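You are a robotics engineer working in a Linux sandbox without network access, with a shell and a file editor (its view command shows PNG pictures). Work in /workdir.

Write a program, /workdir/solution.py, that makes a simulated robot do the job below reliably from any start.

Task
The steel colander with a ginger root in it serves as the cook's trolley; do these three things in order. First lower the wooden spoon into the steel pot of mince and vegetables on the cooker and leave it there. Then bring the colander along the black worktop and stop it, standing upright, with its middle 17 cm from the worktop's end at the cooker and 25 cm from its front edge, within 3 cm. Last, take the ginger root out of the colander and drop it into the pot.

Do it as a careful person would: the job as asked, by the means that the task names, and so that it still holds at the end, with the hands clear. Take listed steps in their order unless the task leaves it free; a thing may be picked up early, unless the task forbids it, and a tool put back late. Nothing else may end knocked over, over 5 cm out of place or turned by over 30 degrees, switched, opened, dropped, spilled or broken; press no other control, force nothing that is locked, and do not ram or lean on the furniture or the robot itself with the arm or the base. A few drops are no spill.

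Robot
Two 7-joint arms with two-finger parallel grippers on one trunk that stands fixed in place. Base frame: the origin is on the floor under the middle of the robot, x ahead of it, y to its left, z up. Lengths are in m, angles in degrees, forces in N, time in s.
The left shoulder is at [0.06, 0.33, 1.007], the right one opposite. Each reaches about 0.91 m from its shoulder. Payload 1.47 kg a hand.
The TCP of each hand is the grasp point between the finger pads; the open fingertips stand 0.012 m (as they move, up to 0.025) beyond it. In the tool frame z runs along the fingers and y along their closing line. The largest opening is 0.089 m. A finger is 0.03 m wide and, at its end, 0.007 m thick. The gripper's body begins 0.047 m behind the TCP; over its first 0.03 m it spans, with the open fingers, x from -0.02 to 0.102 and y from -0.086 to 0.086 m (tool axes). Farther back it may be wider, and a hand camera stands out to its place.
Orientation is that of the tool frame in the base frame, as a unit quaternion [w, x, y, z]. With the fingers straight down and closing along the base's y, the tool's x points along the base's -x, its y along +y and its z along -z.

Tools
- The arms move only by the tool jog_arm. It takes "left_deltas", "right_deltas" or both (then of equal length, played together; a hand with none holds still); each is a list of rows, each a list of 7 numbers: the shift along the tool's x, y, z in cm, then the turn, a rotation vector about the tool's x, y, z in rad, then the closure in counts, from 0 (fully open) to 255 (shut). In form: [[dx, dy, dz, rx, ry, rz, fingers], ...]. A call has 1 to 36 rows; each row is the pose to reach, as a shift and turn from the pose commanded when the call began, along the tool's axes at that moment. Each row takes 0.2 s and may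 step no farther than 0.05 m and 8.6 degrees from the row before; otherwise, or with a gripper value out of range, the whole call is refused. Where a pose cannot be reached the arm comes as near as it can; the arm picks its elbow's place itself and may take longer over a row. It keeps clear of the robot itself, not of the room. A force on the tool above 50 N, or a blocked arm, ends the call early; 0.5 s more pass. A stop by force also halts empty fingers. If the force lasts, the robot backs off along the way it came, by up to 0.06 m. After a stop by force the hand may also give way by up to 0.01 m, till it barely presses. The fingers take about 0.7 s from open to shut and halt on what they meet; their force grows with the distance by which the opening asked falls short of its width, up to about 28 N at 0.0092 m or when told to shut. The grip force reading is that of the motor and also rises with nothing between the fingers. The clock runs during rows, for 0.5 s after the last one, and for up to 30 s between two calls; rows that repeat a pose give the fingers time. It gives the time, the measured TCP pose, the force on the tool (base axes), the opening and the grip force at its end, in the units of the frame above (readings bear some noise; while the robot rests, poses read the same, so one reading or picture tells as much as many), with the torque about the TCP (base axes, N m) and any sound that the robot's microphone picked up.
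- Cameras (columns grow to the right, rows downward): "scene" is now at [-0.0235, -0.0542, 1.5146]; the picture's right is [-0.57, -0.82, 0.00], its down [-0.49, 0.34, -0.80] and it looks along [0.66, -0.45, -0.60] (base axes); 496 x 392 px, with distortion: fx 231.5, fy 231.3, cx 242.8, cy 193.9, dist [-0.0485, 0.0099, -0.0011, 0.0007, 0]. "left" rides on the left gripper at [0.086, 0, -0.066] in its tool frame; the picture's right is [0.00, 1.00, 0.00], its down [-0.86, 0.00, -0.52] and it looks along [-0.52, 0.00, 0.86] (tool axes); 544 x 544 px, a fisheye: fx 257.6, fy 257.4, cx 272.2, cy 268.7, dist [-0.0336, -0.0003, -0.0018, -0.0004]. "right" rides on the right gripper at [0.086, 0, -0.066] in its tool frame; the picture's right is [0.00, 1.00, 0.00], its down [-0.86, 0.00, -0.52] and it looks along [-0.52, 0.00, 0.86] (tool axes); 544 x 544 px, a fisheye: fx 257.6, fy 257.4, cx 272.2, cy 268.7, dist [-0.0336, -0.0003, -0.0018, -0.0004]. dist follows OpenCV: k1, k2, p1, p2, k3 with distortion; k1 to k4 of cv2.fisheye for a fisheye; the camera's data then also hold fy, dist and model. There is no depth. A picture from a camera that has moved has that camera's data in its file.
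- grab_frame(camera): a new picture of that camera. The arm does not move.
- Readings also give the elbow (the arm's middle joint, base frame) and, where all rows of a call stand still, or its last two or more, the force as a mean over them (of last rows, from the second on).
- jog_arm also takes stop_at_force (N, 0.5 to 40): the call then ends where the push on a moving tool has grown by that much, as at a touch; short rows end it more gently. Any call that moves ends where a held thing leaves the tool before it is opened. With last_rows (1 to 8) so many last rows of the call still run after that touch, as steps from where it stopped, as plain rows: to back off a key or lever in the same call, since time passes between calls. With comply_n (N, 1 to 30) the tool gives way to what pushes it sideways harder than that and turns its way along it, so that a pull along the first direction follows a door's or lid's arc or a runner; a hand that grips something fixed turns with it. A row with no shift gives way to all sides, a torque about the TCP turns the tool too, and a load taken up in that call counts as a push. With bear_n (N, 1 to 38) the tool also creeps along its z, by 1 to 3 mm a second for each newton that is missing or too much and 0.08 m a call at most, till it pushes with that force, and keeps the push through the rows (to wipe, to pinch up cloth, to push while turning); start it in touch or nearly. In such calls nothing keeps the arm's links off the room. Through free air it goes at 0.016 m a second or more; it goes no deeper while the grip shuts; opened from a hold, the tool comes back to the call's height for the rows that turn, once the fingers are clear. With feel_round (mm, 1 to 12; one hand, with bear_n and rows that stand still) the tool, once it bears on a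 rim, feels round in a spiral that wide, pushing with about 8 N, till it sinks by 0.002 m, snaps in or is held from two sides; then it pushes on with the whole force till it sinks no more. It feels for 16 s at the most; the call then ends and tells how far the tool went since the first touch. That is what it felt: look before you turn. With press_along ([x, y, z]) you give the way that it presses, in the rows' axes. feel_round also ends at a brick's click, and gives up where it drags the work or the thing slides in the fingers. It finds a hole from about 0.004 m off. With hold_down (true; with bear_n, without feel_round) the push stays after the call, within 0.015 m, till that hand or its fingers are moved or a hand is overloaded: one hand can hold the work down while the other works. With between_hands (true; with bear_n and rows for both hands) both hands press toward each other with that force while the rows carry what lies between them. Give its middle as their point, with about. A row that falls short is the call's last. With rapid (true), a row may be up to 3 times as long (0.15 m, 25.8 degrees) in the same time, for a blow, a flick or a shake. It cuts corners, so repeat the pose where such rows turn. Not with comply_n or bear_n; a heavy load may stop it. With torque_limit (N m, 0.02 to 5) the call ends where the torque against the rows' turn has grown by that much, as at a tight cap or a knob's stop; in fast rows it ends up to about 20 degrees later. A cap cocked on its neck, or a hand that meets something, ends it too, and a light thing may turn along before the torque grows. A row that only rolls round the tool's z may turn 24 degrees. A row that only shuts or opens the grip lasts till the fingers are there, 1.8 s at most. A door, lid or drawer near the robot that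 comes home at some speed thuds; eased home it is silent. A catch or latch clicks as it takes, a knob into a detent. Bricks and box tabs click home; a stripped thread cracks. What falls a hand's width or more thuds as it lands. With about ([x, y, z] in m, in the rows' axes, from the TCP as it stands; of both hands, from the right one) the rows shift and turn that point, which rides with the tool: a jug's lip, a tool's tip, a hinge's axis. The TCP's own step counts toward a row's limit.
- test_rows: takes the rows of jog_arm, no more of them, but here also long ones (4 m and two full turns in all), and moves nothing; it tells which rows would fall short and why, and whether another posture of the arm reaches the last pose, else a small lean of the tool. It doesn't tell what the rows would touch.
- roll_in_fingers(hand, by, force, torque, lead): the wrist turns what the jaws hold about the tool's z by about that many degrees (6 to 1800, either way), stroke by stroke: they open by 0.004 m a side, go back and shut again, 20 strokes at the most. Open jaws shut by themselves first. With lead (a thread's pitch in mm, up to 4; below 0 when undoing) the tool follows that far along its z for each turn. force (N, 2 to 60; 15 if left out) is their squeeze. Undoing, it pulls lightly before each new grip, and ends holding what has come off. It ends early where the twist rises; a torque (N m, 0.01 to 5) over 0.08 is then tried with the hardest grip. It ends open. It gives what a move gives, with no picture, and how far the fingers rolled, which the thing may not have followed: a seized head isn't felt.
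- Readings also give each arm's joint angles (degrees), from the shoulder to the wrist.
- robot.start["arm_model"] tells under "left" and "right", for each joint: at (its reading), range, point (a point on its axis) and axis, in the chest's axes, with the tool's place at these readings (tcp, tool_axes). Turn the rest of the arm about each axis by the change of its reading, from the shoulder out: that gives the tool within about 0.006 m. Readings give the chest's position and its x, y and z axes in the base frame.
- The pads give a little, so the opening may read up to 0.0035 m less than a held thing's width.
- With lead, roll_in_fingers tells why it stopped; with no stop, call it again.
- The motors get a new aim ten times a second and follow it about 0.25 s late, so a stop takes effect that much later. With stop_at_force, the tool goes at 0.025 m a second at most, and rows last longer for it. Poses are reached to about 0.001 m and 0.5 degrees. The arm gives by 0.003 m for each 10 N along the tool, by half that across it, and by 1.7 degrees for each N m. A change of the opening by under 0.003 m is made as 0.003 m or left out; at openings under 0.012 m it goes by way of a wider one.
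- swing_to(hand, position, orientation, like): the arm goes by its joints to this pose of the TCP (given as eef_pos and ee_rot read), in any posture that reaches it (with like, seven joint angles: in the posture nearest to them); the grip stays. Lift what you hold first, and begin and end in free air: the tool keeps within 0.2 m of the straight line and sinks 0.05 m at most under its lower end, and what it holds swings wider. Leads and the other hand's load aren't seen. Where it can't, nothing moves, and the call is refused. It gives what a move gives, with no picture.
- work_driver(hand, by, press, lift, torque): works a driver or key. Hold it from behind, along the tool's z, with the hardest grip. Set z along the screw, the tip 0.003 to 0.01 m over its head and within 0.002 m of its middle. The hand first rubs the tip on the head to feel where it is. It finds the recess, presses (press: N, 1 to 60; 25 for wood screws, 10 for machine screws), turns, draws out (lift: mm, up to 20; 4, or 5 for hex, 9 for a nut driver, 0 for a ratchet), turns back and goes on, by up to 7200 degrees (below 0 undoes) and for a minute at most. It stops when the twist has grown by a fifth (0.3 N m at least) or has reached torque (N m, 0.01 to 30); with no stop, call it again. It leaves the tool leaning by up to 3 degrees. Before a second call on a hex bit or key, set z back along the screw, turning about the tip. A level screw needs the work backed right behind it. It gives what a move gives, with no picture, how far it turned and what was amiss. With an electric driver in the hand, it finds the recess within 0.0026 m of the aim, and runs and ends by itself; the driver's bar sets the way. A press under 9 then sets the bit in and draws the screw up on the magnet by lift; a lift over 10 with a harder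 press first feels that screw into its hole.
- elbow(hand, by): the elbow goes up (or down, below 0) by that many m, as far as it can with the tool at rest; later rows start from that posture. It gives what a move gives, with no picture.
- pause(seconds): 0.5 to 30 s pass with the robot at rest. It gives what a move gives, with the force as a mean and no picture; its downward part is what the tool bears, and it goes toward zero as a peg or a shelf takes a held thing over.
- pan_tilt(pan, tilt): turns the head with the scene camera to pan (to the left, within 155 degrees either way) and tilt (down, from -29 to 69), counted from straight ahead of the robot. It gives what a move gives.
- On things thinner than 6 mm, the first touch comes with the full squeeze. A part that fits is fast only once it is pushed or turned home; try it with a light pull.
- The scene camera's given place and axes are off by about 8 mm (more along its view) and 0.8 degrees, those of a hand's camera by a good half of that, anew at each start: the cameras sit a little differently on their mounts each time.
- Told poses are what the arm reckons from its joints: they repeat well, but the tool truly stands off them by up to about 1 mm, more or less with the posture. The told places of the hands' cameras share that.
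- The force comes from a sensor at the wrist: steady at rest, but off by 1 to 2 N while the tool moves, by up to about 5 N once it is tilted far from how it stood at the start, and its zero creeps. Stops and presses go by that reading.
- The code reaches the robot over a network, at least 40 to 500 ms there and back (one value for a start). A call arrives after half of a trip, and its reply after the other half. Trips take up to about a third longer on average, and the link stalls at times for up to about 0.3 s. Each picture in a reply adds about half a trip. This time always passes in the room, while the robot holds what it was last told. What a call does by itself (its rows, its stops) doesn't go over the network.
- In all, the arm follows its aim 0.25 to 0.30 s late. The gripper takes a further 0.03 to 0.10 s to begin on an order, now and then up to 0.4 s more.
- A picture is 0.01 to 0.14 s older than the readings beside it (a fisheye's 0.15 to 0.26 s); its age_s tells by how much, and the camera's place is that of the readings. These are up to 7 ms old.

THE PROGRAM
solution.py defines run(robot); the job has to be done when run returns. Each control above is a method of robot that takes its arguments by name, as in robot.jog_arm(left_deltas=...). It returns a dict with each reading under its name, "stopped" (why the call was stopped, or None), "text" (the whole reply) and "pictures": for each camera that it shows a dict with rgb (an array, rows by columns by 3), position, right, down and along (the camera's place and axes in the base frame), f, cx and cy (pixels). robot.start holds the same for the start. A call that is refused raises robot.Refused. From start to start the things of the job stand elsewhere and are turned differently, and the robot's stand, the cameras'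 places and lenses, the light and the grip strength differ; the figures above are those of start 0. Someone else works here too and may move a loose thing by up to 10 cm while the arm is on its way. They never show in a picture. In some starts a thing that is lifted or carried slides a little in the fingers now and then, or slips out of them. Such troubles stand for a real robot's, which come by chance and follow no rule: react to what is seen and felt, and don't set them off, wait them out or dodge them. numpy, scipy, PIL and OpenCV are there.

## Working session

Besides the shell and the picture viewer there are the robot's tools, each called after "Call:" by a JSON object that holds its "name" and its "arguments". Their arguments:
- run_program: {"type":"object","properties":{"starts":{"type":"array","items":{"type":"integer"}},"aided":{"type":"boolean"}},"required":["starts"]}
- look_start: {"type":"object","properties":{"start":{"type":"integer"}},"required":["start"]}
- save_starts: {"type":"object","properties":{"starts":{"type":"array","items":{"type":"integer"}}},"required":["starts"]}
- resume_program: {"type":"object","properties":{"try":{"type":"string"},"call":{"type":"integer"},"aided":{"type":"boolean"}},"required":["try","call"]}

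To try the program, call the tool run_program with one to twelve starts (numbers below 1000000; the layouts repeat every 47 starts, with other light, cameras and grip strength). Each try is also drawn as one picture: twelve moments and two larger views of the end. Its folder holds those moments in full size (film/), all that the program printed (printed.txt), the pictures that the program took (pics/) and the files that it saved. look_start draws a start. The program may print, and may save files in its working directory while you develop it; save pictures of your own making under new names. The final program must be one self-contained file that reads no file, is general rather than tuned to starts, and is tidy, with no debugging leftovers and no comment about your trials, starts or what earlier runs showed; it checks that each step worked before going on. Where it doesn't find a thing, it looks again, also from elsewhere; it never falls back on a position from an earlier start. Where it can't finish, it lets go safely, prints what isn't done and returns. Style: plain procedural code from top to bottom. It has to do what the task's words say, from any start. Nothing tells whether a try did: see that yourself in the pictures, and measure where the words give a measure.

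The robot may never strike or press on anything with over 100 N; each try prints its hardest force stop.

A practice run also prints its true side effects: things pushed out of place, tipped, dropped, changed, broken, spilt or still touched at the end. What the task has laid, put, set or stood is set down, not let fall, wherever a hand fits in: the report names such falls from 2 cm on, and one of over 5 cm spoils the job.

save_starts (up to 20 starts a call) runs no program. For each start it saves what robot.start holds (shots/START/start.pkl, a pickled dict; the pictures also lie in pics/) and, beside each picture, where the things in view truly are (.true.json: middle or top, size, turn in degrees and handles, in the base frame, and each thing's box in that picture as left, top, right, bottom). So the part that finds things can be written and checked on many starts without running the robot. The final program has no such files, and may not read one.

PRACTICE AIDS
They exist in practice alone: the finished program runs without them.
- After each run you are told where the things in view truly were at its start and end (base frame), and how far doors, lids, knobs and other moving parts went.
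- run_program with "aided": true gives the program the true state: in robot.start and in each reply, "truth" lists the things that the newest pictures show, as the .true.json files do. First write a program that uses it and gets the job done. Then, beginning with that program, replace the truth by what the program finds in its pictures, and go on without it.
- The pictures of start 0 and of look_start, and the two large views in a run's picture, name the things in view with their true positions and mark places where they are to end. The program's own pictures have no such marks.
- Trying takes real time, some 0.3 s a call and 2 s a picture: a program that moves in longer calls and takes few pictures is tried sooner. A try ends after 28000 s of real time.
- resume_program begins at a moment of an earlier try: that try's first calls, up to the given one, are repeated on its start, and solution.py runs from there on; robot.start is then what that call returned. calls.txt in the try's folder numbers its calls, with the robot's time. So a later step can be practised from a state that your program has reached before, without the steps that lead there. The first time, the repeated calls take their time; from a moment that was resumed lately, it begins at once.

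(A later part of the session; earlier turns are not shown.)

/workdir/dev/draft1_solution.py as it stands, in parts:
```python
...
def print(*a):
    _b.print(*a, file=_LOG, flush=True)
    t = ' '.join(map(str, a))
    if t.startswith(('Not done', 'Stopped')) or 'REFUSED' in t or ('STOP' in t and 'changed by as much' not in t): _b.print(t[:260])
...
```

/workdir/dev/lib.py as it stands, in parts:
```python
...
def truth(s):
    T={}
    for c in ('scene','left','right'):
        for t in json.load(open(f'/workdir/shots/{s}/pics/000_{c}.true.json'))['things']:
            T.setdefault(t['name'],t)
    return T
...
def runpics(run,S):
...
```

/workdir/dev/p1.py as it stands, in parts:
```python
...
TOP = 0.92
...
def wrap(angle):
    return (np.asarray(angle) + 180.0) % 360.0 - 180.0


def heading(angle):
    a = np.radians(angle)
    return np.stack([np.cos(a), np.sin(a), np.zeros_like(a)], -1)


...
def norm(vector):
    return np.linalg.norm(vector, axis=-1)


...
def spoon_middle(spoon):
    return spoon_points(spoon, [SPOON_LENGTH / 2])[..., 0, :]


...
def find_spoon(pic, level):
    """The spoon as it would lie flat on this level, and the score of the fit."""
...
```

```bash
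cd /workdir; cat dev/p2.py; echo ------; cat dev/wrap.py; echo -----; cat dev/build.sh; echo ----; cat dev/lib.py
```

```text
# ---------------------------------------------------------------- free space

def on_worktop(job, points, margin):
    offset = points - job['corner']
    back, side = offset @ heading(job['square']), offset @ heading(job['square'] - 90)
    return (back > margin) & (back < DEPTH - margin) & (side > margin)


def spoon_line(tip, angle, slope=0.0):
    return tip + np.linspace(0, SPOON_LENGTH, 65)[:, None] * turned(angle, slope, 0.0)[:, 0]


def clutter_heights(job, ground, pics):
    """Height of what stands on the worktop: air is wherever a camera saw bare top through it."""
    levels = np.arange(0.008, 0.3, 0.016)
    points = ground + levels[:, None, None, None] * UP
    covered, free = np.zeros(points.shape[:-1], bool), np.zeros(points.shape[:-1], bool)
    for pic in pics:
        below = np.maximum(pic['position'][2] - points[..., 2:], 0.01)
        behind = pic['position'] + (points - pic['position']) * (pic['position'][2] - TOP) / below
        seen = (sample(pic, 'seen', points) > 0.99) & on_worktop(job, behind, 0.015)
        covered |= seen
        free |= seen & (sample(pic, 'bare', points) > 0.99)
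    solid = covered & ~free
    standing = solid & (np.cumsum(solid, 0) > 0.75 * np.arange(1, len(levels) + 1)[:, None, None])
    heights = ndimage.grey_opening((standing * (levels[:, None, None] + 0.008)).max(0), 2)
    return TOP + heights * on_worktop(job, ground, 0.02)


def free_space(job, centre, half, pics=(), ignore=None, with_colander=True):
    """Distances to the things around centre, leaving out what stands at the points to ignore."""
    step = 0.005
    ground = plane_points(at_height(centre, TOP), half, step)
    heights = clutter_heights(job, ground, pics) if pics else ground[..., 2].copy()
    for point in [] if ignore is None else ignore:
        heights[norm((ground - point)[..., :2]) < 0.017] = TOP
    offset = (ground - job['colander']) * [1, 1, 0]
    radius = norm(offset)
    handles = (radius < 0.152) & (np.abs(offset @ heading(job['handles'] + 90)) < 0.038)
    heights[(radius < COLANDER_RADIUS + 0.015) | ndimage.binary_dilation(handles, iterations=3)] = TOP
    if with_colander:
        heights[handles] = RIM
        bowl = radius < COLANDER_RADIUS + 0.002
        heights[bowl] = np.interp(radius[bowl], *COLANDER_WALL, left=TOP)
    radius = norm((ground - job['pot'])[..., :2])
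    heights[radius < POT_RADIUS + 0.035] = RIM - 0.018
    heights[radius < POT_RADIUS] = RIM
    heights[radius < POT_RADIUS - 0.012] = FOOD
    if job['spoon in pot'] is not None:
        for point, width in zip(spoon_line(*job['spoon in pot']),
                                np.interp(np.linspace(0, SPOON_LENGTH, 65), *SPOON_HALF_WIDTH)):
            under = norm((ground - point)[..., :2]) < width + 0.002
            heights[under] = np.maximum(heights[under], point[2] + SPOON_HALF_THICK)
    heights[(ground - job['corner']) @ heading(job['square']) > DEPTH + 0.01] = 2.0
    levels = TOP + np.arange(70) * step
    solid = (heights[..., None] >= levels) & (heights[..., None] > TOP + 0.004)
    solid[0, 0, 0] = True
    distance = ndimage.distance_transform_edt(~solid, step) - ndimage.distance_transform_edt(solid, step)
    return {'origin': ground[0, 0], 'step': step, 'distance': distance - step / 2}


def distances(space, points):
    index = (points - space['origin']) / space['step']
    values = ndimage.map_coordinates(space['distance'], index.reshape(-1, 3).T, order=1, cval=0.1)
    return values.reshape(points.shape[:-1])


def clearance(space, poses, outline):
    """Least distance between an outline that rides with the tool and the things around it."""
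    points = poses[:, None, :3] + np.einsum('nij,mj->nmi', tool_axes(poses), outline)
    above_top = points[:, outline[:, 2] < -0.035, 2].min(1) - TOP
    return np.minimum(distances(space, points).min(1), above_top)


def cheapest(cost, space, poses, outline, wanted=0.025):
    """Index and cost of the best pose once nearness to things is counted; None if none fits."""
    best, least = None, np.inf
    order = np.argsort(cost)
    for start in range(0, len(order), 200):
        batch = order[start:start + 200]
        if not cost[batch[0]] < least:
            break
        gap = clearance(space, poses[batch], outline)
        total = np.where(gap > 0.001, cost[batch] + 6 * ramp(-gap, -wanted, 0.0) ** 2, np.inf)
        if total.min() < least:
            best, least = batch[total.argmin()], total.min()
    return best, least


# ---------------------------------------------------------------- moving

def hand_pose(job, hand):
    w, x, y, z = job['reading'][hand + '_ee_rot']
    return pose_of(np.array(job['reading'][hand + '_eef_pos']), Rotation.from_quat([x, y, z, w]).as_matrix())


def opening_of(job, hand):
    return job['reading'][hand + '_width']


def closure(job, hand):
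    return int(round(255 * (1 - job['opening'][hand] / OPEN)))


def rows_through(job, hand, poses):
    now = hand_pose(job, hand)
    axes = tool_axes(now)
    shifts = 100 * (poses[:, :3] - now[:3]) @ axes
    turns = Rotation.from_matrix(axes.T @ tool_axes(poses)).as_rotvec()
    return {hand + '_deltas': [[*map(float, row), closure(job, hand)] for row in np.hstack([shifts, turns])]}


def line_to(job, hand, target, step):
    """Poses on the way to target, eased at both ends, turning the way the last joint has room for."""
    start, end = hand_pose(job, hand), np.array(target, float)
    model = job['robot'].start['arm_model'][hand]
    wound = -np.sign(np.dot(model['axis'][6], model['tool_axes'][2])) * job['reading'][hand + '_joint angles'][6]
    start[3] = bearing(start[:3] - SHOULDER[hand]) + wound + wrap(twist(hand, start) - wound)
    end[3] = bearing(end[:3] - SHOULDER[hand]) + twist(hand, end)
    count = int(np.ceil(max(norm((end - start)[:3]) / step, np.abs(end - start)[3:].sum() / 7.5))) + 2
    ticks = np.arange(1, count + 1)
    speed = np.minimum(np.minimum(ticks, ticks[::-1]) / 2.5, 1.0)
    poses = start + (np.cumsum(speed) / speed.sum())[:, None] * (end - start)
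    return np.array([within_reach(hand, pose) for pose in poses])


def is_at(job, hand, pose, distance=0.008, angle=4.0):
    now = hand_pose(job, hand)
    turn = Rotation.from_matrix(tool_axes(now).T @ tool_axes(pose)).magnitude()
    return norm((now - pose)[:3]) < distance and np.degrees(turn) < angle


def move(job, hand, target, step=0.035, touch=None):
    """Goes straight to target; with touch (N) slowly and only as far as a touch. True if it got there."""
    poses = line_to(job, hand, target, step)
    options = {} if touch is None else {'stop_at_force': touch}
    for part in np.array_split(poses, int(np.ceil(len(poses) / 22))):
        job['reading'] = job['robot'].jog_arm(**rows_through(job, hand, part), **options)
        if job['reading']['stopped']:
            return False
    return is_at(job, hand, poses[-1])


def set_fingers(job, hand, opening):
    job['opening'][hand] = min(opening, OPEN)
    job['reading'] = job['robot'].jog_arm(**{hand + '_deltas': [[0, 0, 0, 0, 0, 0, closure(job, hand)]] * 2})


def rise(job, hand, z):
    now = hand_pose(job, hand)
    return now[2] > z - 0.005 or move(job, hand, shifted(now, (z - now[2]) * UP), 0.03)


def park(job, hand):
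    rest = np.array([0.35, 1.12 * SHOULDER[hand][1], 1.3, 0.0, LOOK_DOWN, 0.0])
    job['opening'][hand] = OPEN
    if not is_at(job, hand, rest, 0.03, 10):
        rise(job, hand, RIM + 0.12)
        move(job, hand, rest, 0.045)


def travel(job, hand, target, opening):
    """Takes the empty hand over everything to target, with the other arm out of the way."""
    park(job, OTHER[hand])
    job['opening'][hand] = opening
    safe = RIM + 0.09
    if norm((hand_pose(job, hand) - target)[:2]) > 0.05 or abs(wrap(hand_pose(job, hand)[3] - target[3])) > 20:
        rise(job, hand, safe)
        if target[2] < safe:
            move(job, hand, shifted(target, (safe - target[2]) * UP), 0.045)
    return move(job, hand, target, 0.045)


def lower(job, hand, target, touch=3.0):
    """Feels straight down to target; returns how far above it something stopped the hand."""
    move(job, hand, target, 0.01, touch)
    return hand_pose(job, hand)[2] - target[2]


# ---------------------------------------------------------------- looking

def take_picture(job, hand):
    picture = job['robot'].grab_frame(camera=hand)['pictures'][hand]
    pic = with_layers(picture, hand_pose(job, hand), opening_of(job, hand))
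    job['pics'].append(pic)
    return pic


def look_at(job, point, height, hand=None):
    """A picture from straight above point, or as near to that as the arm gets."""
    hand = hand or min(SHOULDER, key=lambda side: norm(point - SHOULDER[side]))
    yaw = bearing(point - SHOULDER[hand])
    distance = max(norm((point - SHOULDER[hand])[:2]) - 0.04, 0.34)
    pose = np.array([*at_height(SHOULDER[hand] + distance * heading(yaw), height), yaw, LOOK_DOWN, 0.0])
    travel(job, hand, within_reach(hand, shifted(pose, -tool_axes(pose) @ CAMERA_IN_TOOL)), OPEN)
    return take_picture(job, hand)


def lookouts(first):
    """Places to look at: the likely one, then around it, then all along the kitchen."""
    around = [] if first is None else [first] + [first + 0.12 * heading(a) for a in (180, 90, 270, 0)]
    return around + [np.array([0.5, y, TOP]) for y in (-0.6, -0.3, 0.0, 0.3, 0.6)]


def locate_pot(job, hand=None):
    for place in lookouts(job['pot']):
        pot, score = find_pot(look_at(job, place, RIM + 0.29, hand))
        if score > 0.35:
            job['pot'] = pot
            return True
    return False


def note_colander(job, pic, near=None):
    colander, score = find_colander(pic, near)
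    if score > 0.45:
        job['colander'], job['handles'] = colander, find_handles(pic, colander)
    return score > 0.45


def locate_colander(job, hand=None):
    return any(note_colander(job, look_at(job, place, RIM + 0.28, hand)) for place in lookouts(job['colander']))


def survey(job):
    """Finds the pot, the colander and the worktop's edges. True if all were found."""
    for hand in SHOULDER:
        park(job, hand)
    pics = [take_picture(job, hand) for hand in SHOULDER]
    job['pot'] = max((find_pot(pic) for pic in pics), key=lambda fit: fit[1])[0]
    job['colander'] = max((find_colander(pic) for pic in pics), key=lambda fit: fit[1])[0]
    if not (locate_pot(job) and locate_colander(job)):
        return False
    for place in [None] + lookouts(job['colander'] + [0.0, 0.2, 0.0]):
        if place is not None:
            look_at(job, place, TOP + 0.45)
        worktop = find_worktop(job['pics'], job['colander'])
        if worktop is not None:
            job['corner'], job['square'] = worktop
            return True
    return False


def worktop_point(job, from_front, from_end):
    return job['corner'] + from_front * heading(job['square']) + from_end * heading(job['square'] - 90)


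# ---------------------------------------------------------------- the spoon

def resting_spoon(pot, angle, aside):
    """Tip and slope of the spoon with its bowl on the food and its handle, toward angle, on the rim."""
    inward, outward = np.sqrt(0.09 ** 2 - aside ** 2), np.sqrt(0.131 ** 2 - aside ** 2)
    tip = at_height(pot, FOOD) - inward[:, None] * heading(angle) + aside[:, None] * heading(angle + 90)
    return tip, np.degrees(np.arctan2(RIM + SPOON_HALF_THICK - FOOD, inward + outward))


def carrying(held, tip, axes):
    """Poses of the tool that put the held spoon's tip and axes there."""
    tool = axes @ held['axes'].T
    return pose_of(tip - tool @ held['tip'], tool)


def plan_lowering(job, hand, held, space):
    """The way of the held spoon into the pot: level over it, tipped in, and at rest."""
    angle, roll, aside = combinations(np.arange(0.0, 360.0, 10.0), np.arange(-30.0, 31.0, 10.0), [-0.025, 0.0, 0.025])
    tip, slope = resting_spoon(job['pot'], angle, aside)
    rest = carrying(held, tip, turned(angle, slope + 2.0, roll))
    over = carrying(held, tip + 0.01 * heading(angle) + (RIM + 0.04 - FOOD) * UP, turned(angle, 0.0, roll))
    cost = strain(hand, shifted(rest, 0.04 * UP)) + 0.3 * strain(hand, over) + (roll / 15) ** 2 + (aside / 0.035) ** 2
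    cost += 0.3 * (wrap(rest[:, 3] - held['yaw']) / 120) ** 2
    handle_end = held['tip'] + SPOON_LENGTH * held['axes'][:, 0]
    cost[distances(space, rest[:, :3] + tool_axes(rest) @ handle_end) < 0.015] = np.inf
    best, least = cheapest(cost, space, rest, hand_points(0.032), 0.018)
    if best is None:
        return None
    return {'cost': least, 'over': over[best], 'rest': rest[best], 'spoon': (tip[best], angle[best], slope[best])}


def spoon_grasp(spoon, station, flip, lean):
    """Pose that takes the lying spoon this far from its tip, with the pads' corners just off the top."""
    tip, angle = spoon
    pose = np.array([0.0, 0.0, 0.0, angle + flip, lean, 0.0])
    axes = tool_axes(pose)
    corner = axes @ [-0.016 * np.sign(lean) * min(1.0, abs(lean) / 20), 0.0, fingertip(0.014)]
    lowest = fingertip(0.014) * np.cos(np.radians(lean)) + 0.016 * abs(np.sin(np.radians(lean)))
    pose[:3] = at_height(tip + station * heading(angle) - corner, tip[2] - SPOON_HALF_THICK + lowest + 0.0015)
    return pose


def held_by(pose, spoon):
    axes = tool_axes(pose)
    return {'tip': (spoon[0] - pose[:3]) @ axes, 'axes': axes.T @ turned(spoon[1], 0.0, 0.0), 'yaw': pose[3]}


def plan_spoon(job, spoon, pics):
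    """The hand and grasp that best serve both taking the spoon and lowering it into the pot."""
    line = spoon_line(*spoon)
    around_spoon = free_space(job, line[40], 0.2, pics, line)
    around_pot = free_space(job, job['pot'], 0.3)
    grasps = list(zip(*combinations(np.arange(0.15, 0.29, 0.02), [0.0, 180.0], np.arange(-30.0, 31.0, 6.0))))
    poses = np.array([spoon_grasp(spoon, *grasp) for grasp in grasps])
    gap = clearance(around_spoon, poses, hand_points(0.05))
    options = []
    for hand in SHOULDER:
        for (station, flip, lean), pose, room, effort in zip(grasps, poses, gap, strain(hand, shifted(poses, 0.02 * UP))):
            cost = effort + (lean / 18) ** 2 + ((station - 0.17) / 0.07) ** 2 + 6 * ramp(-room, -0.02, 0.0) ** 2
            if room > 0.001 and np.isfinite(cost):
                options.append((cost, hand, (station, flip, lean), pose))
    best, least = None, np.inf
    for cost, hand, grasp, pose in sorted(options, key=lambda option: option[0]):
        if cost > least:
            break
        lowering = plan_lowering(job, hand, held_by(pose, spoon), around_pot)
        if lowering is not None and cost + lowering['cost'] < least:
            best, least = (hand, grasp), cost + lowering['cost']
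    return best


def holds_spoon(job, hand):
    return 0.007 < opening_of(job, hand) < 0.03


def locate_spoon(job, likely):
    for place in lookouts(likely):
        pic = look_at(job, place, TOP + 0.4)
        tip, angle, score = find_spoon(pic, TOP)
        middle = tip + SPOON_LENGTH / 2 * heading(angle)
< truncated lines 330-475 >
...lide(job, goal, None))
        if not locate_colander(job):
            return False
    return norm((job['colander'] - goal)[:2]) < 0.02


# ---------------------------------------------------------------- the ginger

def ginger_in_colander(job, pic):
    return find_ginger(pic, COLANDER_FLOOR, job['colander'], 0.06)


def ginger_grasps(shape, level):
    """Poses that pinch the ginger where its outline faces both pads, with widths and costs."""
    yaw, lean = combinations(np.arange(0.0, 360.0, 5.0), np.arange(-12.0, 31.0, 6.0))
    closing, along = heading(yaw + 90), heading(yaw)
    reach = shape @ closing.T
    sides = []
    for depth in (reach.max(0) - reach, reach - reach.min(0)):
        touching = (depth < 0.0015).astype(float)
        sides.append(touching.T @ shape / touching.sum(0)[:, None])
    width, middle = np.ptp(reach, axis=0), (sides[0] + sides[1]) / 2
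    skew = np.abs(((sides[0] - sides[1]) * along).sum(1))
    off_centre = np.abs(((middle - shape.mean(0)) * along).sum(1))
    tip, tilt = fingertip(np.minimum(width, OPEN)), np.radians(lean)
    height = level + 0.003 + tip * np.cos(tilt) + 0.016 * np.abs(np.sin(tilt))
    position = middle - ((height - middle[:, 2]) * np.tan(tilt))[:, None] * along
    poses = np.column_stack([position[:, :2], height, yaw, lean, 0 * yaw])
    cost = (skew / 0.012) ** 2 + (off_centre / 0.012) ** 2 + 3 * ramp(width, 0.064, 0.078) ** 2 + (lean / 25) ** 2
    return poses, width, np.where((width < 0.078) & (skew < 0.024), cost, np.inf)


def plan_ginger(job, shape, level, destination, hands=tuple(SHOULDER)):
    """The hand and pose that take the ginger clear of everything else, or None."""
    pics = job['pics'][-4:] if level == TOP else ()
    space = free_space(job, shape.mean(0), 0.22, pics, shape[::25])
    poses, _, cost = ginger_grasps(shape, level)
    options = [(*cheapest(cost + strain(hand, shifted(poses, 0.03 * UP)) + 20 * max(norm(destination - SHOULDER[hand]) - 0.7, 0),
                          space, poses, hand_points(OPEN)), hand) for hand in hands]
    best, _, hand = min(options, key=lambda option: option[1])
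    return None if best is None else (hand, poses[best])


def holds_ginger(job, hand):
    return 0.015 < opening_of(job, hand) < 0.085


def take_ginger(job, shape, level, destination):
    """Takes the ginger and lifts it over the rims. Returns the hand and the outline in it, or None."""
    plan = plan_ginger(job, shape, level, destination)
    if plan is None:
        return None
    hand, pose = plan
    travel(job, hand, within_reach(hand, shifted(pose, (RIM + 0.05 - pose[2]) * UP)), OPEN)
    closer = find_ginger(take_picture(job, hand), level, shape.mean(0), 0.02)
    if closer is None:
        return None
    shift = closer.mean(0) - shape.mean(0)
    pose, shape = shifted(pose, shift), shape + shift
    move(job, hand, shifted(pose, (RIM + 0.03 - pose[2]) * UP))
    move(job, hand, shifted(pose, 0.035 * UP), 0.02)
    take_picture(job, hand)
    if lower(job, hand, pose) > 0.008:
        rise(job, hand, RIM + 0.06)
        return None
    set_fingers(job, hand, 0.0)
    take_picture(job, hand)
    held = {'outline': (shape[::25] - pose[:3]) @ tool_axes(pose), 'pose': pose, 'height': pose[2] - level}
    if holds_ginger(job, hand):
        rise(job, hand, RIM + 0.06)
    take_picture(job, hand)
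    if not holds_ginger(job, hand):
        set_fingers(job, hand, OPEN)
        return None
    return hand, held


def poses_holding(held, middles, yaw, lean):
    """Poses of the tool that put the held ginger's middle at these points."""
    poses = np.column_stack([middles, yaw, lean, 0 * yaw])
    return shifted(poses, -tool_axes(poses) @ held['outline'].mean(0))


def set_in_colander(job, hand, held):
    yaw, lean = combinations(np.arange(0.0, 360.0, 10.0), np.arange(-6.0, 31.0, 3.0))
    middles = np.tile(at_height(job['colander'], COLANDER_FLOOR + GINGER_HEIGHT / 2), (len(yaw), 1))
    poses = poses_holding(held, middles, yaw, lean)
    cost = strain(hand, shifted(poses, 0.12 * UP)) + ((lean - held['pose'][4]) / 10) ** 2
    cost += 0.3 * (wrap(yaw - held['pose'][3]) / 90) ** 2
    best, _ = cheapest(cost, free_space(job, job['colander'], 0.22), poses, hand_points(OPEN), 0.018)
    if best is None:
        return
    pose = poses[best]
    move(job, hand, shifted(pose, (RIM + 0.06 - pose[2]) * UP), 0.03)
    take_picture(job, hand)
    if holds_ginger(job, hand):
        move(job, hand, shifted(pose, 0.025 * UP), 0.02)
        lower(job, hand, shifted(pose, -0.015 * UP), 2.5)
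    set_fingers(job, hand, OPEN)
    rise(job, hand, RIM + 0.06)


def load_colander(job):
    """Makes sure that the ginger lies in the colander, putting it in if it lies on the worktop."""
    ginger = None
    for _ in range(6):
        if not locate_colander(job):
            return False
        if ginger_in_colander(job, job['pics'][-1]) is not None:
            return True
        if ginger is None:
            ginger = job['colander'] + 0.09 * heading(job['square'])
        if norm((ginger - job['colander'])[:2]) < 0.21:
            slide_colander(job, plan_slide(job, None, ginger))
            continue
        look_at(job, ginger + 0.1 * heading(bearing(job['colander'] - ginger) + 90), TOP + 0.32)
        shape = find_ginger(look_at(job, ginger, TOP + 0.28), TOP, ginger, 0.25)
        if shape is None:
            return False
        ginger = shape.mean(0)
        taken = take_ginger(job, shape, TOP, job['colander'])
        if taken is not None:
            set_in_colander(job, *taken)
    return False


def drop_in_pot(job, hand, held):
    x, y, z, yaw, lean = combinations(*[np.arange(-0.075, 0.076, 0.015)] * 2, np.arange(0.035, 0.12, 0.02),
                                      np.arange(-60.0, 61.0, 20.0), np.arange(0.0, 46.0, 9.0))
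    middles = at_height(job['pot'], FOOD) + np.column_stack([x, y, z])
    poses = poses_holding(held, middles, yaw + bearing(job['pot'] - SHOULDER[hand]), lean)
    beside_spoon = norm((middles[:, None] - spoon_line(*job['spoon in pot'])[::4])[..., :2]).min(1)
    cost = strain(hand, shifted(poses, (RIM + 0.06 - poses[:, 2:3]) * UP)) + (z / 0.06) ** 2 + (lean / 40) ** 2
    cost += 6 * ramp(-beside_spoon, -0.065, -0.02) ** 2
    cost[np.hypot(x, y) > 0.077] = np.inf
    outline = np.vstack([hand_points(OPEN), held['outline']])
    best, _ = cheapest(cost, free_space(job, job['pot'], 0.3), poses, outline, 0.02)
    if best is None:
        return
    pose = poses[best]
    over = shifted(pose, (RIM + 0.06 - pose[2]) * UP)
    move(job, hand, over, 0.03)
    take_picture(job, hand)
    if holds_ginger(job, hand):
        lower(job, hand, pose)
    set_fingers(job, hand, OPEN)
    move(job, hand, over, 0.025)


def ginger_into_pot(job):
    for _ in range(4):
        shape = ginger_in_colander(job, job['pics'][-1])
        if shape is None:
            return False
        taken = take_ginger(job, shape, COLANDER_FLOOR, job['pot'])
        if taken is not None:
            drop_in_pot(job, *taken)
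            locate_pot(job, taken[0])
            return True
        locate_colander(job)
    return False


# ---------------------------------------------------------------- the job

def run(robot):
    job = {'robot': robot, 'reading': robot.start, 'opening': {'left': OPEN, 'right': OPEN}, 'pics': [],
           'pot': None, 'colander': None, 'spoon in pot': None}
    steps = [('finding the pot, the colander and the worktop', survey),
             ('lowering the spoon into the pot', spoon_into_pot),
             ('having the ginger in the colander', load_colander),
             ('bringing the colander to its place', colander_to_goal),
             ('dropping the ginger into the pot', ginger_into_pot)]
    while steps and steps[0][1](job):
        print('Done:', steps.pop(0)[0])
    for name, _ in steps:
        print('Not done:', name)
    for hand in SHOULDER:
        park(job, hand)
------


# ================================================================ DEV WRAPPER
import sys as _sys, pickle as _pickle, time as _time
_run = run
import builtins as _b
_LOG = open('log.txt', 'w')
def print(*a):
    _b.print(*a, file=_LOG, flush=True)
    t = ' '.join(map(str, a))
    if t.startswith(('Not done', 'Stopped')) or 'REFUSED' in t or ('STOP' in t and 'changed by as much' not in t): _b.print(t[:260])
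_JOB = {}
def _short(v):
    if isinstance(v, np.ndarray):
        return str(np.round(v, 3).tolist()) if v.size <= 6 else 'arr%s mean %s' % (v.shape, np.round(v.mean(0), 3).tolist() if v.ndim == 2 else '')
    if isinstance(v, (tuple, list)): return '(' + ', '.join(_short(x) for x in v) + ')'
    if isinstance(v, dict): return '{' + ', '.join('%s: %s' % (k, _short(x)) for k, x in v.items()) + '}'
    if isinstance(v, (float, np.floating)): return '%.3f' % v
    return str(v)
def _trace(name):
    f = globals().get(name)
    if f is None: return
    def g(*a, **k):
        t = _time.process_time(); r = f(*a, **k)
        print('  >', name, _short(r), '(%.1fs)' % (_time.process_time() - t))
        return r
    globals()[name] = g
for _n in ('find_pot find_colander find_handles find_spoon find_ginger find_worktop plan_spoon plan_slide plan_ginger '
           'take_spoon lower_spoon take_ginger lower spoon_in_hand find_spoon_in_pot ginger_in_pot glimpse_ginger').split():
    _trace(_n)
def _who():
    f, names = _sys._getframe(2), []
    while f and len(names) < 3:
        n = f.f_code.co_name
        if n not in ('g', 'move', 'take_picture') and not n.startswith('<'): names.append(n)
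        f = f.f_back
    return '<'.join(names)
class _Spy:
    def __init__(s, r):
        s.r = r; s.start = r.start; s.Refused = r.Refused; s.last = {}; s.n = 0; s.meta = []; s.q = r.start
    def __getattr__(s, name):
        f = getattr(s.r, name)
        def g(**k):
            s.n += 1
            who = _who()
            try: q = f(**k)
            except s.r.Refused as e:
                print('#%d REFUSED %s %s' % (s.n, who, e)); raise
            if name == 'test_rows':
                print('#%d test %s' % (s.n, q['text'][:300])); return q
            h = 'left' if 'left_deltas' in k or k.get('hand') == 'left' or k.get('camera') == 'left' else 'right'
            if name != 'grab_frame': s.q = q
            p = hand_pose({'reading': s.q}, h)
            if name == 'grab_frame':
                s.meta.append(dict(n=s.n, who=who, hand=h, pose=p, width=s.q[h + '_width'], truth=q.get('truth'), pos=np.array(q['pictures'][k['camera']]['position'])))
                _pickle.dump(s.meta, open('meta.pkl', 'wb'))
                print('#%d PIC %d %s %s' % (s.n, len(s.meta) - 1, k['camera'], who))
            else:
                print('#%d t%.0f %s %s %s %s J%s el%.2f F%s w%.4f %s' % (s.n, q['t'], who, h[0], np.round(p[:3], 3).tolist(), np.round(p[3:]).astype(int).tolist(),
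                      np.round(q[h + '_joint angles']).astype(int).tolist(), q[h + '_elbow'][2], q[h + '_ft_force'], q[h + '_width'], ('STOP ' + q['stopped'][:200]) if q['stopped'] else ''))
                for l in q['text'].split('\n'):
                    if not l.startswith(('t:', 'left', 'right', 'chest', 'head', 'stopped')): print('     TEXT', l[:200])
            for t in q.get('truth') or []:
                if t['name'] in ('wooden spoon', 'steel pot', 'colander', 'ginger root'):
                    v = (t['centre'], t['yaw'], t['tilt'], t['foot_top_z'])
                    if s.last.get(t['name']) != v: print('     TRUE', t['name'], *v)
                    s.last[t['name']] = v
            return q
        return g
_move = move
def move(job, hand, target, *a, **k):
    ok = _move(job, hand, target, *a, **k)
    if not ok and not job['reading']['stopped']: print('     SHORT of', _short(np.array(target)))
    return ok
def run(robot):
    _run(_Spy(robot))
-----
#!/bin/sh
cd /workdir
if [ "$1" = final ]; then cat dev/p1.py dev/p2.py > solution.py; else cat dev/p1.py dev/p2.py dev/wrap.py > solution.py; fi
cat dev/p1.py dev/p2.py > dev/sol.py
python -c "import ast;ast.parse(open('solution.py').read())"
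----
import json,pickle,numpy as np,cv2
def load(path):
    p=json.load(open(path+'.json'))
    for k in ('position','right','down','along','dist'): p[k]=np.array(p[k],float)
    p['rgb']=cv2.imread(path+'.png')[:,:,::-1].copy()
    return p
def start(s): return pickle.load(open(f'/workdir/shots/{s}/start.pkl','rb'))
def truth(s):
    T={}
    for c in ('scene','left','right'):
        for t in json.load(open(f'/workdir/shots/{s}/pics/000_{c}.true.json'))['things']:
            T.setdefault(t['name'],t)
    return T
def project(p,P):
    P=np.asarray(P,float)
    d=P-p['position']
    x,y,z=d@p['right'],d@p['down'],d@p['along']
    k=p['dist']
    if p['model']=='fisheye':
        r=np.hypot(x,y)+1e-12; t=np.arctan2(r,z); t2=t*t
        td=t*(1+t2*(k[0]+t2*(k[1]+t2*(k[2]+t2*k[3]))))
        u,v=x/r*td,y/r*td
    else:
        z=np.maximum(z,1e-3); a,b=x/z,y/z; r2=np.minimum(a*a+b*b,4)
        s=1+r2*(k[0]+r2*(k[1]+r2*k[4]))
        u=a*s+2*k[2]*a*b+k[3]*(r2+2*a*a); v=b*s+k[2]*(r2+2*b*b)+2*k[3]*a*b
    return np.stack([p['cx']+p['f']*u,p['cy']+p['fy']*v],-1)
def ortho(p,z,x0,x1,y0,y1,res=0.002):
    xs=np.arange(x1,x0,-res); ys=np.arange(y1,y0,-res)
    X,Y=np.meshgrid(xs,ys,indexing='ij')
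    uv=project(p,np.stack([X,Y,np.full_like(X,z)],-1)).astype(np.float32)
    return cv2.remap(p['rgb'],uv[...,0],uv[...,1],cv2.INTER_CUBIC)
def save(n,im): cv2.imwrite('/workdir/dev/'+n+'.png',np.ascontiguousarray(im[:,:,::-1]))
def grid(ims,n):
    ims=list(ims)
    while len(ims)%n: ims.append(np.zeros_like(ims[0]))
    return np.vstack([np.hstack(ims[i:i+n]) for i in range(0,len(ims),n)])
def plane(p,o,u,v,ur,vr,res,gamma=0.7,step=.02):
    a=np.arange(*ur,res); b=np.arange(vr[1],vr[0],-res)
    A,B=np.meshgrid(a,b)
    P=np.array(o)+A[...,None]*np.array(u)+B[...,None]*np.array(v)
    uv=project(p,P).astype(np.float32)
    im=cv2.remap(p['rgb'],uv[...,0],uv[...,1],cv2.INTER_CUBIC)
    im=(255*(im/255.)**gamma).astype(np.uint8)
    for t in np.arange(np.ceil(ur[0]/step)*step,ur[1],step):
        x=min(im.shape[1]-1,int(round((t-ur[0])/res))); im[::6,x]=(255,0,0); cv2.putText(im,f'{t*100:.0f}',(x,12),0,0.35,(255,255,0),1)
    for t in np.arange(np.ceil(vr[0]/step)*step,vr[1],step):
        y=min(im.shape[0]-1,int(round((vr[1]-t)/res))); im[y,::6]=(255,0,0); cv2.putText(im,f'{t*100:.0f}',(0,y),0,0.35,(255,255,0),1)
    return im
def runpics(run,S):
    import glob
    d=sorted(glob.glob(f'/workdir/runs/{run}*'))[0]
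    meta=pickle.load(open(d+'/meta.pkl','rb'))
    fs=[f[:-4] for f in sorted(glob.glob(d+'/pics/*.png')) if '/000_' not in f]
    out=[]
    for m,f in zip(meta,fs):
        p=load(f); assert np.abs(p['position']-m['pos']).max()<2e-3,(f,p['position'],m['pos'])
        q=S.with_layers(p,m['pose'],m['width']); q['rgb']=p['rgb']; q['meta']=m; q['file']=f; q['model']='fisheye'
        q['truth']={t['name']:t for t in (m['truth'] or [])}
        out.append(q)
    return out
```

```bash
cd /workdir; sed -n 322,480p dev/p2.py; ls runs | tr '\n' ' '
```

```text
    return 0.007 < opening_of(job, hand) < 0.03


def locate_spoon(job, likely):
    for place in lookouts(likely):
        pic = look_at(job, place, TOP + 0.4)
        tip, angle, score = find_spoon(pic, TOP)
        middle = tip + SPOON_LENGTH / 2 * heading(angle)
        if score > 0.3 and norm((middle - place)[:2]) > 0.1:
            tip, angle, score = find_spoon(look_at(job, middle, TOP + 0.4), TOP, middle)
        if score > 0.4:
            note_colander(job, job['pics'][-1], job['colander'])
            return tip, angle
    return None


def take_spoon(job, spoon):
    """Takes the spoon by its handle. Returns the hand and how the spoon sits in it, or None."""
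    plan = plan_spoon(job, spoon, job['pics'][-3:])
    if plan is None:
        return None
    hand, grasp = plan
    pose = spoon_grasp(spoon, *grasp)
    travel(job, hand, within_reach(hand, shifted(pose, 0.08 * UP)), 0.05)
    tip, angle, score = find_spoon(take_picture(job, hand), TOP, pose[:3])
    angle = spoon[1] + wrap(2 * (angle - spoon[1])) / 2
    closer = spoon_grasp((tip, angle), *grasp)
    if score < 0.3 or norm((closer - pose)[:3]) > 0.025 or abs(closer[3] - pose[3]) > 10:
        return None
    move(job, hand, shifted(closer, 0.02 * UP))
    if lower(job, hand, shifted(closer, -0.006 * UP)) > 0.012:
        return None
    move(job, hand, shifted(hand_pose(job, hand), 0.002 * UP))
    set_fingers(job, hand, 0.0)
    if not holds_spoon(job, hand):
        set_fingers(job, hand, 0.05)
        return None
    return hand, held_by(hand_pose(job, hand), (tip, angle))


def lower_spoon(job, hand, held):
    """Carries the spoon to the pot and sets it down in it. False if it was lost or found no room."""
    lowering = plan_lowering(job, hand, held, free_space(job, job['pot'], 0.3))
    take_picture(job, hand)
    lifted = shifted(hand_pose(job, hand), (lowering['over'][2] - hand_pose(job, hand)[2]) * UP)
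    turning_place = at_height(worktop_point(job, 0.36, 0.08), lifted[2])
    for target in (lifted, np.r_[turning_place, lowering['over'][3:]], lowering['over']):
        move(job, hand, target, 0.03)
        take_picture(job, hand)
        if not holds_spoon(job, hand):
            return False
    move(job, hand, shifted(lowering['rest'], 0.025 * UP), 0.015)
    take_picture(job, hand)
    lower(job, hand, shifted(lowering['rest'], -0.025 * UP), 2.5)
    take_picture(job, hand)
    set_fingers(job, hand, 0.032)
    move(job, hand, shifted(lowering['rest'], 0.04 * UP), 0.015)
    move(job, hand, lowering['over'] + [0, 0, 0.03, 0, 0, 0])
    job['spoon in pot'] = lowering['spoon']
    return True


def spoon_into_pot(job):
    tip, angle, score = max((find_spoon(pic, TOP) for pic in job['pics']), key=lambda fit: fit[2])
    likely = tip + SPOON_LENGTH / 2 * heading(angle) if score > 0.3 else worktop_point(job, 0.3, 0.1)
    for _ in range(4):
        spoon = locate_spoon(job, likely)
        if spoon is None:
            return False
        likely = spoon_line(*spoon)[32]
        taken = take_spoon(job, spoon)
        if taken is not None and lower_spoon(job, *taken):
            locate_pot(job, taken[0])
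            return True
    return False


# ---------------------------------------------------------------- the colander

def colander_outline(job):
    """Outer outline of the colander about the point of the top under its middle."""
    rings = [(COLANDER_FOOT, 0.004), (0.08, 0.04), (0.1, 0.065), (COLANDER_RADIUS, 0.12)]
    handles = [0.148 * heading(job['handles'] + angle) + 0.12 * UP for angle in (-12, 12, 168, 192)]
    return np.vstack([radius * heading(np.arange(0.0, 360.0, 15.0)) + z * UP for radius, z in rings] + handles)


def crowding(job, space, places, ginger):
    """How close the colander would come to other things at these places."""
    gap = distances(space, places[..., None, :] + colander_outline(job)).min(-1)
    if ginger is not None:
        gap = np.minimum(gap, norm((places - ginger)[..., :2]) - COLANDER_FOOT - 0.04)
    return np.maximum(0.02 - gap, 0.0) / 0.02


def slide_costs(job, space, start, ends, ginger):
    way = start[..., None, :] + np.linspace(0.05, 1, 12)[:, None] * (ends - start)[..., None, :]
    return norm(ends - start) * (1 + 10 * crowding(job, space, way, ginger).mean(-1))


def plan_slide(job, goal, ginger):
    """Places to slide the colander through: to goal, or with none to where it leaves the ginger free."""
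    start = at_height(job['colander'], TOP)
    space = free_space(job, start, 0.42, job['pics'][-4:], with_colander=False)
    places = plane_points(start, 0.28, 0.02).reshape(-1, 3)
    places = places[on_worktop(job, places, COLANDER_FOOT + 0.04)]
    cost = slide_costs(job, space, start, places, ginger)
    if goal is not None:
        cost += slide_costs(job, space, places, goal, ginger)
        direct = slide_costs(job, space, start, goal, ginger) < cost.min() + 0.03
        return [goal] if direct else [places[cost.argmin()], goal]
    cost += crowding(job, space, places, None) + 100 * np.maximum(0.245 - norm((places - ginger)[:, :2]), 0.0)
    return [places[cost.argmin()]]


def rim_grasp(middle, angle, flip):
    angle = np.asarray(angle)
    position = at_height(middle, RIM + fingertip(0.012) - 0.017) + (COLANDER_RADIUS - 0.005) * heading(angle)
    return np.concatenate([position, np.stack([angle + flip, 0 * angle, 0 * angle], -1)], -1)


def slide_colander(job, way):
    """Takes the colander by its rim and slides it over the worktop through these places."""
    angle, flip = combinations(np.arange(0.0, 360.0, 10.0), [-90.0, 90.0])
    space = free_space(job, job['colander'], 0.3, job['pics'][-4:], with_colander=False)
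    options = []
    for hand in SHOULDER:
        cost = sum(strain(hand, shifted(rim_grasp(place, angle, flip), 0.02 * UP)) for place in [job['colander']] + way)
        cost[np.abs(wrap(2 * (angle - job['handles']))) < 2 * 38] = np.inf
        cost += 0.2 * np.abs(wrap(angle - bearing(way[-1] - job['colander']))) / 90
        options.append((*cheapest(cost, space, rim_grasp(job['colander'], angle, flip), hand_points(0.05), 0.04), hand))
    best, _, hand = min(options, key=lambda option: option[1])
    if best is None:
        return
    planned = job['colander']
    travel(job, hand, shifted(rim_grasp(planned, angle[best], flip[best]), 0.09 * UP), 0.05)
    if not note_colander(job, take_picture(job, hand), planned) or norm(job['colander'] - planned) > 0.02:
        return
    pose = rim_grasp(job['colander'], angle[best], flip[best])
    move(job, hand, shifted(pose, 0.03 * UP))
    if lower(job, hand, pose) < 0.005:
        set_fingers(job, hand, 0.0)
        for place in way:
            if opening_of(job, hand) < 0.003 or not move(job, hand, rim_grasp(place, angle[best], flip[best]), 0.012, 15.0):
                break
        set_fingers(job, hand, 0.045)
    rise(job, hand, pose[2] + 0.07)


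def colander_to_goal(job):
    goal = worktop_point(job, GOAL_FROM_FRONT, GOAL_FROM_END)
    for _ in range(5):
        if norm((job['colander'] - goal)[:2]) < 0.012:
            return True
        slide_colander(job, plan_slide(job, goal, None))
        if not locate_colander(job):
            return False
    return norm((job['colander'] - goal)[:2]) < 0.02


002_start1 005_start0 006_start0 007_start0 008_start0 008_start2 009_start0 010_start0 011_start1 011_start2 011_start3 011_start4 011_start5 011_start6 011_start7 011_start8 012_start10 012_start11 012_start12 012_start13 012_start14 012_start15 012_start16 012_start17 012_start18 012_start19 012_start37 012_start9 013_start0 
```

```bash
cd /workdir; cat dev/ev.py; echo ----; cat dev/t7.py; echo ----; cat dev/t6.py; echo ---; cat dev/sheet.py; echo ---; cat runs/010_start2/log.txt 2>/dev/null | cut -c1-200 | head -5
```

```text
"""Things that moved while no hand held or touched them, and other events of note."""
import sys,glob,re,numpy as np
for d in sorted(sum([glob.glob('/workdir/runs/%s*'%a) for a in sys.argv[1:]],[])):
    try: L=open(d+'/log.txt').read().split('\n')
    except OSError: continue
    last={};call='';out=[]
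    for l in L:
        if l.startswith('#') and ' PIC ' not in l: call=l
        if 'SHORT' in l or 'REFUSED' in l or ('STOP' in l and 'changed by as' not in l): out.append('   '+(call[:110] if 'SHORT' in l else '')+' '+re.sub(r' J\[.*?\] el\S+','',l)[:190])
        m=re.match(r'\s+TRUE (.*?) (\[.*?\]) (\S+) (\S+)',l)
        if m:
            n,c=m[1],np.array(eval(m[2]))
            if n in last and np.linalg.norm(c-last[n])>.012:
                w=float(re.search(r' w(0\.\d+)',call)[1])
                held={'wooden spoon':.007<w<.025,'colander':.003<w<.025,'ginger root':.003<w<.08}.get(n,False)
                if not held: out.append('   %s %s -> %s yaw %s tilt %s  at %s'%(n,last[n].tolist(),c.tolist(),m[3],m[4],call.split(' J[')[0]))
            last[n]=c
    if out: print(d.split('/')[-1]); print('\n'.join(out))
----
import sys,glob,os,time,collections
import p1 as S
from p1 import *
from lib import runpics
R=collections.defaultdict(list)
for r in sorted(sum([glob.glob('../runs/%s*'%a) for a in sys.argv[1:]],[])):
    r=os.path.basename(r); P=runpics(r,S); last={}
    for i,p in enumerate(P):
        last.update(p['truth']); who=p['meta']['who']; z=p['meta']['pose'][2]
        for v,n in (('pot','steel pot'),('colander','colander')):
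            if n not in last: continue
            c=np.array(last[n]['centre']); d=apart(p['position'],c)
            if d>.5 or p['position'][2]<RIM+.03: continue
            m,sc=find_vessel(p,v,c+[.03,-.02,0])
            key=(v,who.split('<')[0] if 'look_at' not in who else 'look', who.split('<')[1][:9] if 'take_g' in who else '', 'near' if d<.2 else 'far')
            R[key].append((sc,1000*apart(m,c) if m is not None else -1,r[-7:],i))
for k in sorted(R):
    a=np.array([x[:2] for x in R[k]]); good=(a[:,1]>=0)&(a[:,1]<20); bad=a[:,1]>=20
    print(k,'n',len(a),'good',good.sum(),('score %.2f/%.2f err %.0f/%.0f'%(a[good,0].min(),np.median(a[good,0]),np.median(a[good,1]),a[good,1].max()) if good.any() else ''),'BAD',[(round(float(x[0]),2),int(x[1]),x[2],x[3]) for x in sorted(R[k],reverse=True) if x[1]>=20][:3])
----
import sys,glob,os,time
import sol as S
from sol import *
from lib import runpics,save,grid,ortho
bad=[]
for r in sorted(sum([glob.glob('../runs/%s*'%a) for a in sys.argv[1:]],[])):
    r=os.path.basename(r); P=runpics(r,S); o=r+' '
    for i,p in enumerate(P):
        t=p['truth'].get('ginger root')
        if t is None or p['meta']['width']<0.08: 
            continue
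        c=np.array(t['centre']); 
        if 'pot<ginger' not in p['meta']['who'] and 'ginger' not in p['meta']['who'] and 'load_col' not in p['meta']['who'] and 'to_goal' not in p['meta']['who']: continue
        sh=find_ginger(p,c[2]-.014,c,.06)
        if sh is None: o+=' %d:--'%i; bad.append((r,i,p,c))
        else:
            sp=np.ptp(sh@heading(np.arange(0,180,10)).T,axis=0)
            o+=' %d:%.0f/%.0f/%.0fx%.0f'%(i,1000*norm((sh.mean(0)-c)[:2]),len(sh)*.0225,sp.max()*1000,sp.min()*1000)
    print(o,flush=True)
ims=[]
for r,i,p,c in bad[:40]:
    a=ortho(p,c[2],c[0]-.1,c[0]+.1,c[1]-.1,c[1]+.1,.0013)[:150,:150].copy(); cv2.putText(a,r[-7:]+' %d'%i,(2,12),0,.4,(255,255,0)); ims.append(a)
if ims: save('v',grid(ims,8))
---
import sys,glob,os
from lib import *
run=sys.argv[1]; n=int(sys.argv[2]); sc=float(sys.argv[3])
fs=sorted(glob.glob(f'/workdir/runs/{run}*/pics/*.png'))
if len(sys.argv)>4: fs=eval('fs['+sys.argv[4]+']') if ':' in sys.argv[4] else [fs[int(i)] for i in sys.argv[4].split(',')]
ims=[]
for f in fs:
    a=cv2.imread(f)[:,:,::-1]; b=np.zeros((544,544,3),np.uint8); b[:a.shape[0],:a.shape[1]]=a
    b=cv2.resize(b,None,fx=sc,fy=sc,interpolation=cv2.INTER_AREA if sc<1 else cv2.INTER_CUBIC)
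    cv2.putText(b,os.path.basename(f)[:-4],(2,14),0,0.45,(255,255,0),1); ims.append(b)
save('v',grid(ims,n))
---
```

```bash
cd /workdir/dev; cat > t8.py <<'EOF'
import sys,glob,os,time
import p1 as S
from p1 import *
from lib import runpics
for r in sorted(sum([glob.glob('../runs/%s*'%a) for a in sys.argv[1:]],[])):
    r=os.path.basename(r); P=runpics(r,S); o=r+' '; last={}
    for i,p in enumerate(P):
        last.update(p['truth']); who=p['meta']['who']
        t=last.get('wooden spoon')
        if t is None or t['centre'][2]>.94 or not any(w in who for w in('locate_spoon','take_spoon','lower_spoon')): continue
        c=np.array(t['centre']); t0=time.time()
        s,sc=find_spoon(p,TOP); d=spoon_middle(s)-c
        o+=' %d%s:%.2f a%.0f c%.0f y%.0f'%(i,who[:3],sc,1000*d@heading(s[3]),1000*d@heading(s[3]+90),wrap(s[3]-t['yaw']))
    print(o,'%.1fs'%(time.time()-t0),flush=True)
EOF
python t8.py 011 012
python - <<'EOF'
import sys; sys.path.insert(0,'/workdir/dev')
from lib import *
T=truth(0)
for k,v in T.items(): print(k,{a:b for a,b in v.items() if a in('centre','size','yaw','foot_top_z')})
o=[]
for s in range(47):
    T=truth(s)
    if 'wooden spoon' not in T or 'colander' not in T: continue
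    t=T['wooden spoon']; c=np.array(t['centre'][:2]); a=np.radians(t['yaw'])
    L=c+np.linspace(-.159,.159,30)[:,None]*[np.cos(a),np.sin(a)]
    o.append(round(float(np.linalg.norm(L-T['colander']['centre'][:2],axis=1).min()),3))
print(sorted(o))
EOF
```

```text
011_start1  4loo:0.48 a8 c2 y-179 5tak:0.74 a2 c2 y-179 6low:0.46 a2 c-4 y-177 0.5s
011_start2  4loo:0.56 a8 c4 y180 5tak:0.69 a-2 c3 y179 6low:0.52 a-12 c5 y179 7low:0.80 a33 c4 y180 8loo:0.55 a6 c5 y180 9tak:0.68 a-2 c3 y-180 10low:0.52 a-6 c6 y178 11low:0.81 a7 c4 y180 12loo:0.53 a-2 c4 y-180 13tak:0.68 a-3 c3 y-180 14low:0.52 a-6 c6 y178 0.5s
011_start3  4loo:0.55 a5 c-6 y-180 5tak:0.74 a-4 c-3 y-180 6loo:0.53 a7 c-5 y180 7tak:0.72 a2 c-3 y-180 8low:0.16 a184 c202 y48 0.5s
011_start4  4loo:0.49 a6 c-4 y179 5tak:0.76 a13 c-2 y179 6low:0.49 a79 c-1 y180 0.5s
011_start5  4loo:0.57 a16 c-2 y180 5tak:0.73 a4 c-2 y180 6low:0.52 a9 c-4 y-179 0.5s
011_start6  4loo:0.55 a10 c0 y-180 5tak:0.67 a-3 c-3 y-180 6low:0.69 a-7 c-5 y-180 0.5s
011_start7  4loo:0.51 a13 c3 y180 5tak:0.69 a-1 c2 y180 6low:0.55 a1 c3 y180 0.5s
011_start8  4loo:0.46 a8 c6 y180 5tak:0.73 a2 c5 y179 6low:0.64 a6 c7 y179 0.5s
012_start10  4loo:0.55 a-3 c3 y179 5tak:0.76 a-7 c-1 y179 6low:0.53 a-5 c-4 y-179 0.5s
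012_start11  4loo:0.52 a4 c2 y-180 5tak:0.75 a-1 c3 y180 6low:0.44 a-16 c0 y-179 0.5s
012_start12  4loo:0.49 a13 c-1 y180 5tak:0.71 a3 c-0 y180 6low:0.50 a-7 c-2 y-179 0.5s
012_start13  4loo:0.51 a4 c4 y180 5tak:0.75 a2 c2 y180 6low:0.32 a32 c5 y179 0.5s
012_start14  4loo:0.58 a8 c-1 y-179 5tak:0.80 a4 c-3 y-180 6low:0.60 a47 c-7 y-177 0.5s
012_start15  4loo:0.54 a7 c-2 y-180 5tak:0.71 a-3 c-1 y180 6low:0.55 a-2 c-1 y179 0.5s
012_start16  4loo:0.55 a-0 c-1 y180 5tak:0.76 a-2 c-2 y179 6low:0.50 a-8 c-4 y-180 0.5s
012_start17  4loo:0.58 a6 c-3 y-180 5tak:0.79 a7 c0 y-180 6low:0.66 a2 c2 y-179 7low:0.73 a5 c3 y-180 8loo:0.56 a6 c-2 y-180 9tak:0.79 a5 c1 y180 10low:0.63 a9 c3 y-179 0.5s
012_start18  4loo:0.51 a10 c-3 y180 5tak:0.69 a-1 c-1 y-180 6low:0.54 a81 c-1 y-180 0.5s
012_start19  4loo:0.60 a7 c-3 y-180 5tak:0.76 a2 c1 y-179 6low:0.43 a3 c-1 y-179 0.5s
012_start37  4loo:0.56 a-3 c0 y-180 5tak:0.79 a2 c-1 y-180 6low:0.56 a6 c1 y-179 0.5s
012_start9  4loo:0.52 a2 c4 y-179 5tak:0.66 a-9 c3 y-179 6low:0.64 a-20 c4 y-180 7low:0.57 a-110 c-4 y0 8loo:0.49 a-4 c5 y-180 9tak:0.69 a-5 c2 y-180 10low:0.63 a-18 c4 y-180 0.5s
wooden spoon {'centre': [0.355, -0.393, 0.926], 'size': [0.318, 0.044, 0.012], 'yaw': 174.0, 'foot_top_z': [0.92, 0.932]}
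steel pot {'centre': [0.704, -0.163, 0.991], 'size': [0.341, 0.278, 0.107], 'yaw': -150.0, 'foot_top_z': [0.938, 1.045]}
colander {'centre': [0.33, -0.68, 0.982], 'size': [0.3, 0.236, 0.125], 'yaw': -90.0, 'foot_top_z': [0.92, 1.045]}
ginger root {'centre': [0.42, -0.68, 0.934], 'size': [0.093, 0.066, 0.028], 'yaw': -90.0, 'foot_top_z': [0.92, 0.948]}
small burner cap {'centre': [0.442, 0.117, 0.919], 'size': [0.056, 0.056, 0.007], 'yaw': -90.0, 'foot_top_z': [0.915, 0.922]}
medium burner cap {'centre': [0.442, -0.169, 0.919], 'size': [0.08, 0.08, 0.007], 'yaw': -90.0, 'foot_top_z': [0.915, 0.922]}
oven temperature knob {'centre': [0.273, 0.018, 0.828]}
pan support {'centre': [0.564, 0.116, 0.918], 'size': [0.276, 0.486, 0.04], 'yaw': -90.0, 'foot_top_z': [0.898, 0.938]}
back left burner knob {'centre': [0.273, 0.14, 0.828]}
back right burner knob {'centre': [0.273, -0.195, 0.828]}
[0.168, 0.186, 0.2, 0.205, 0.208, 0.211, 0.217, 0.218, 0.22, 0.222, 0.223, 0.224, 0.227, 0.231, 0.233, 0.235, 0.236, 0.24, 0.244, 0.244, 0.25, 0.252, 0.253, 0.256, 0.256, 0.261, 0.263, 0.263, 0.265, 0.267, 0.267, 0.268, 0.269, 0.269, 0.274, 0.278, 0.282, 0.282, 0.282, 0.283, 0.287, 0.288, 0.293, 0.298, 0.304, 0.314, 0.314]
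```

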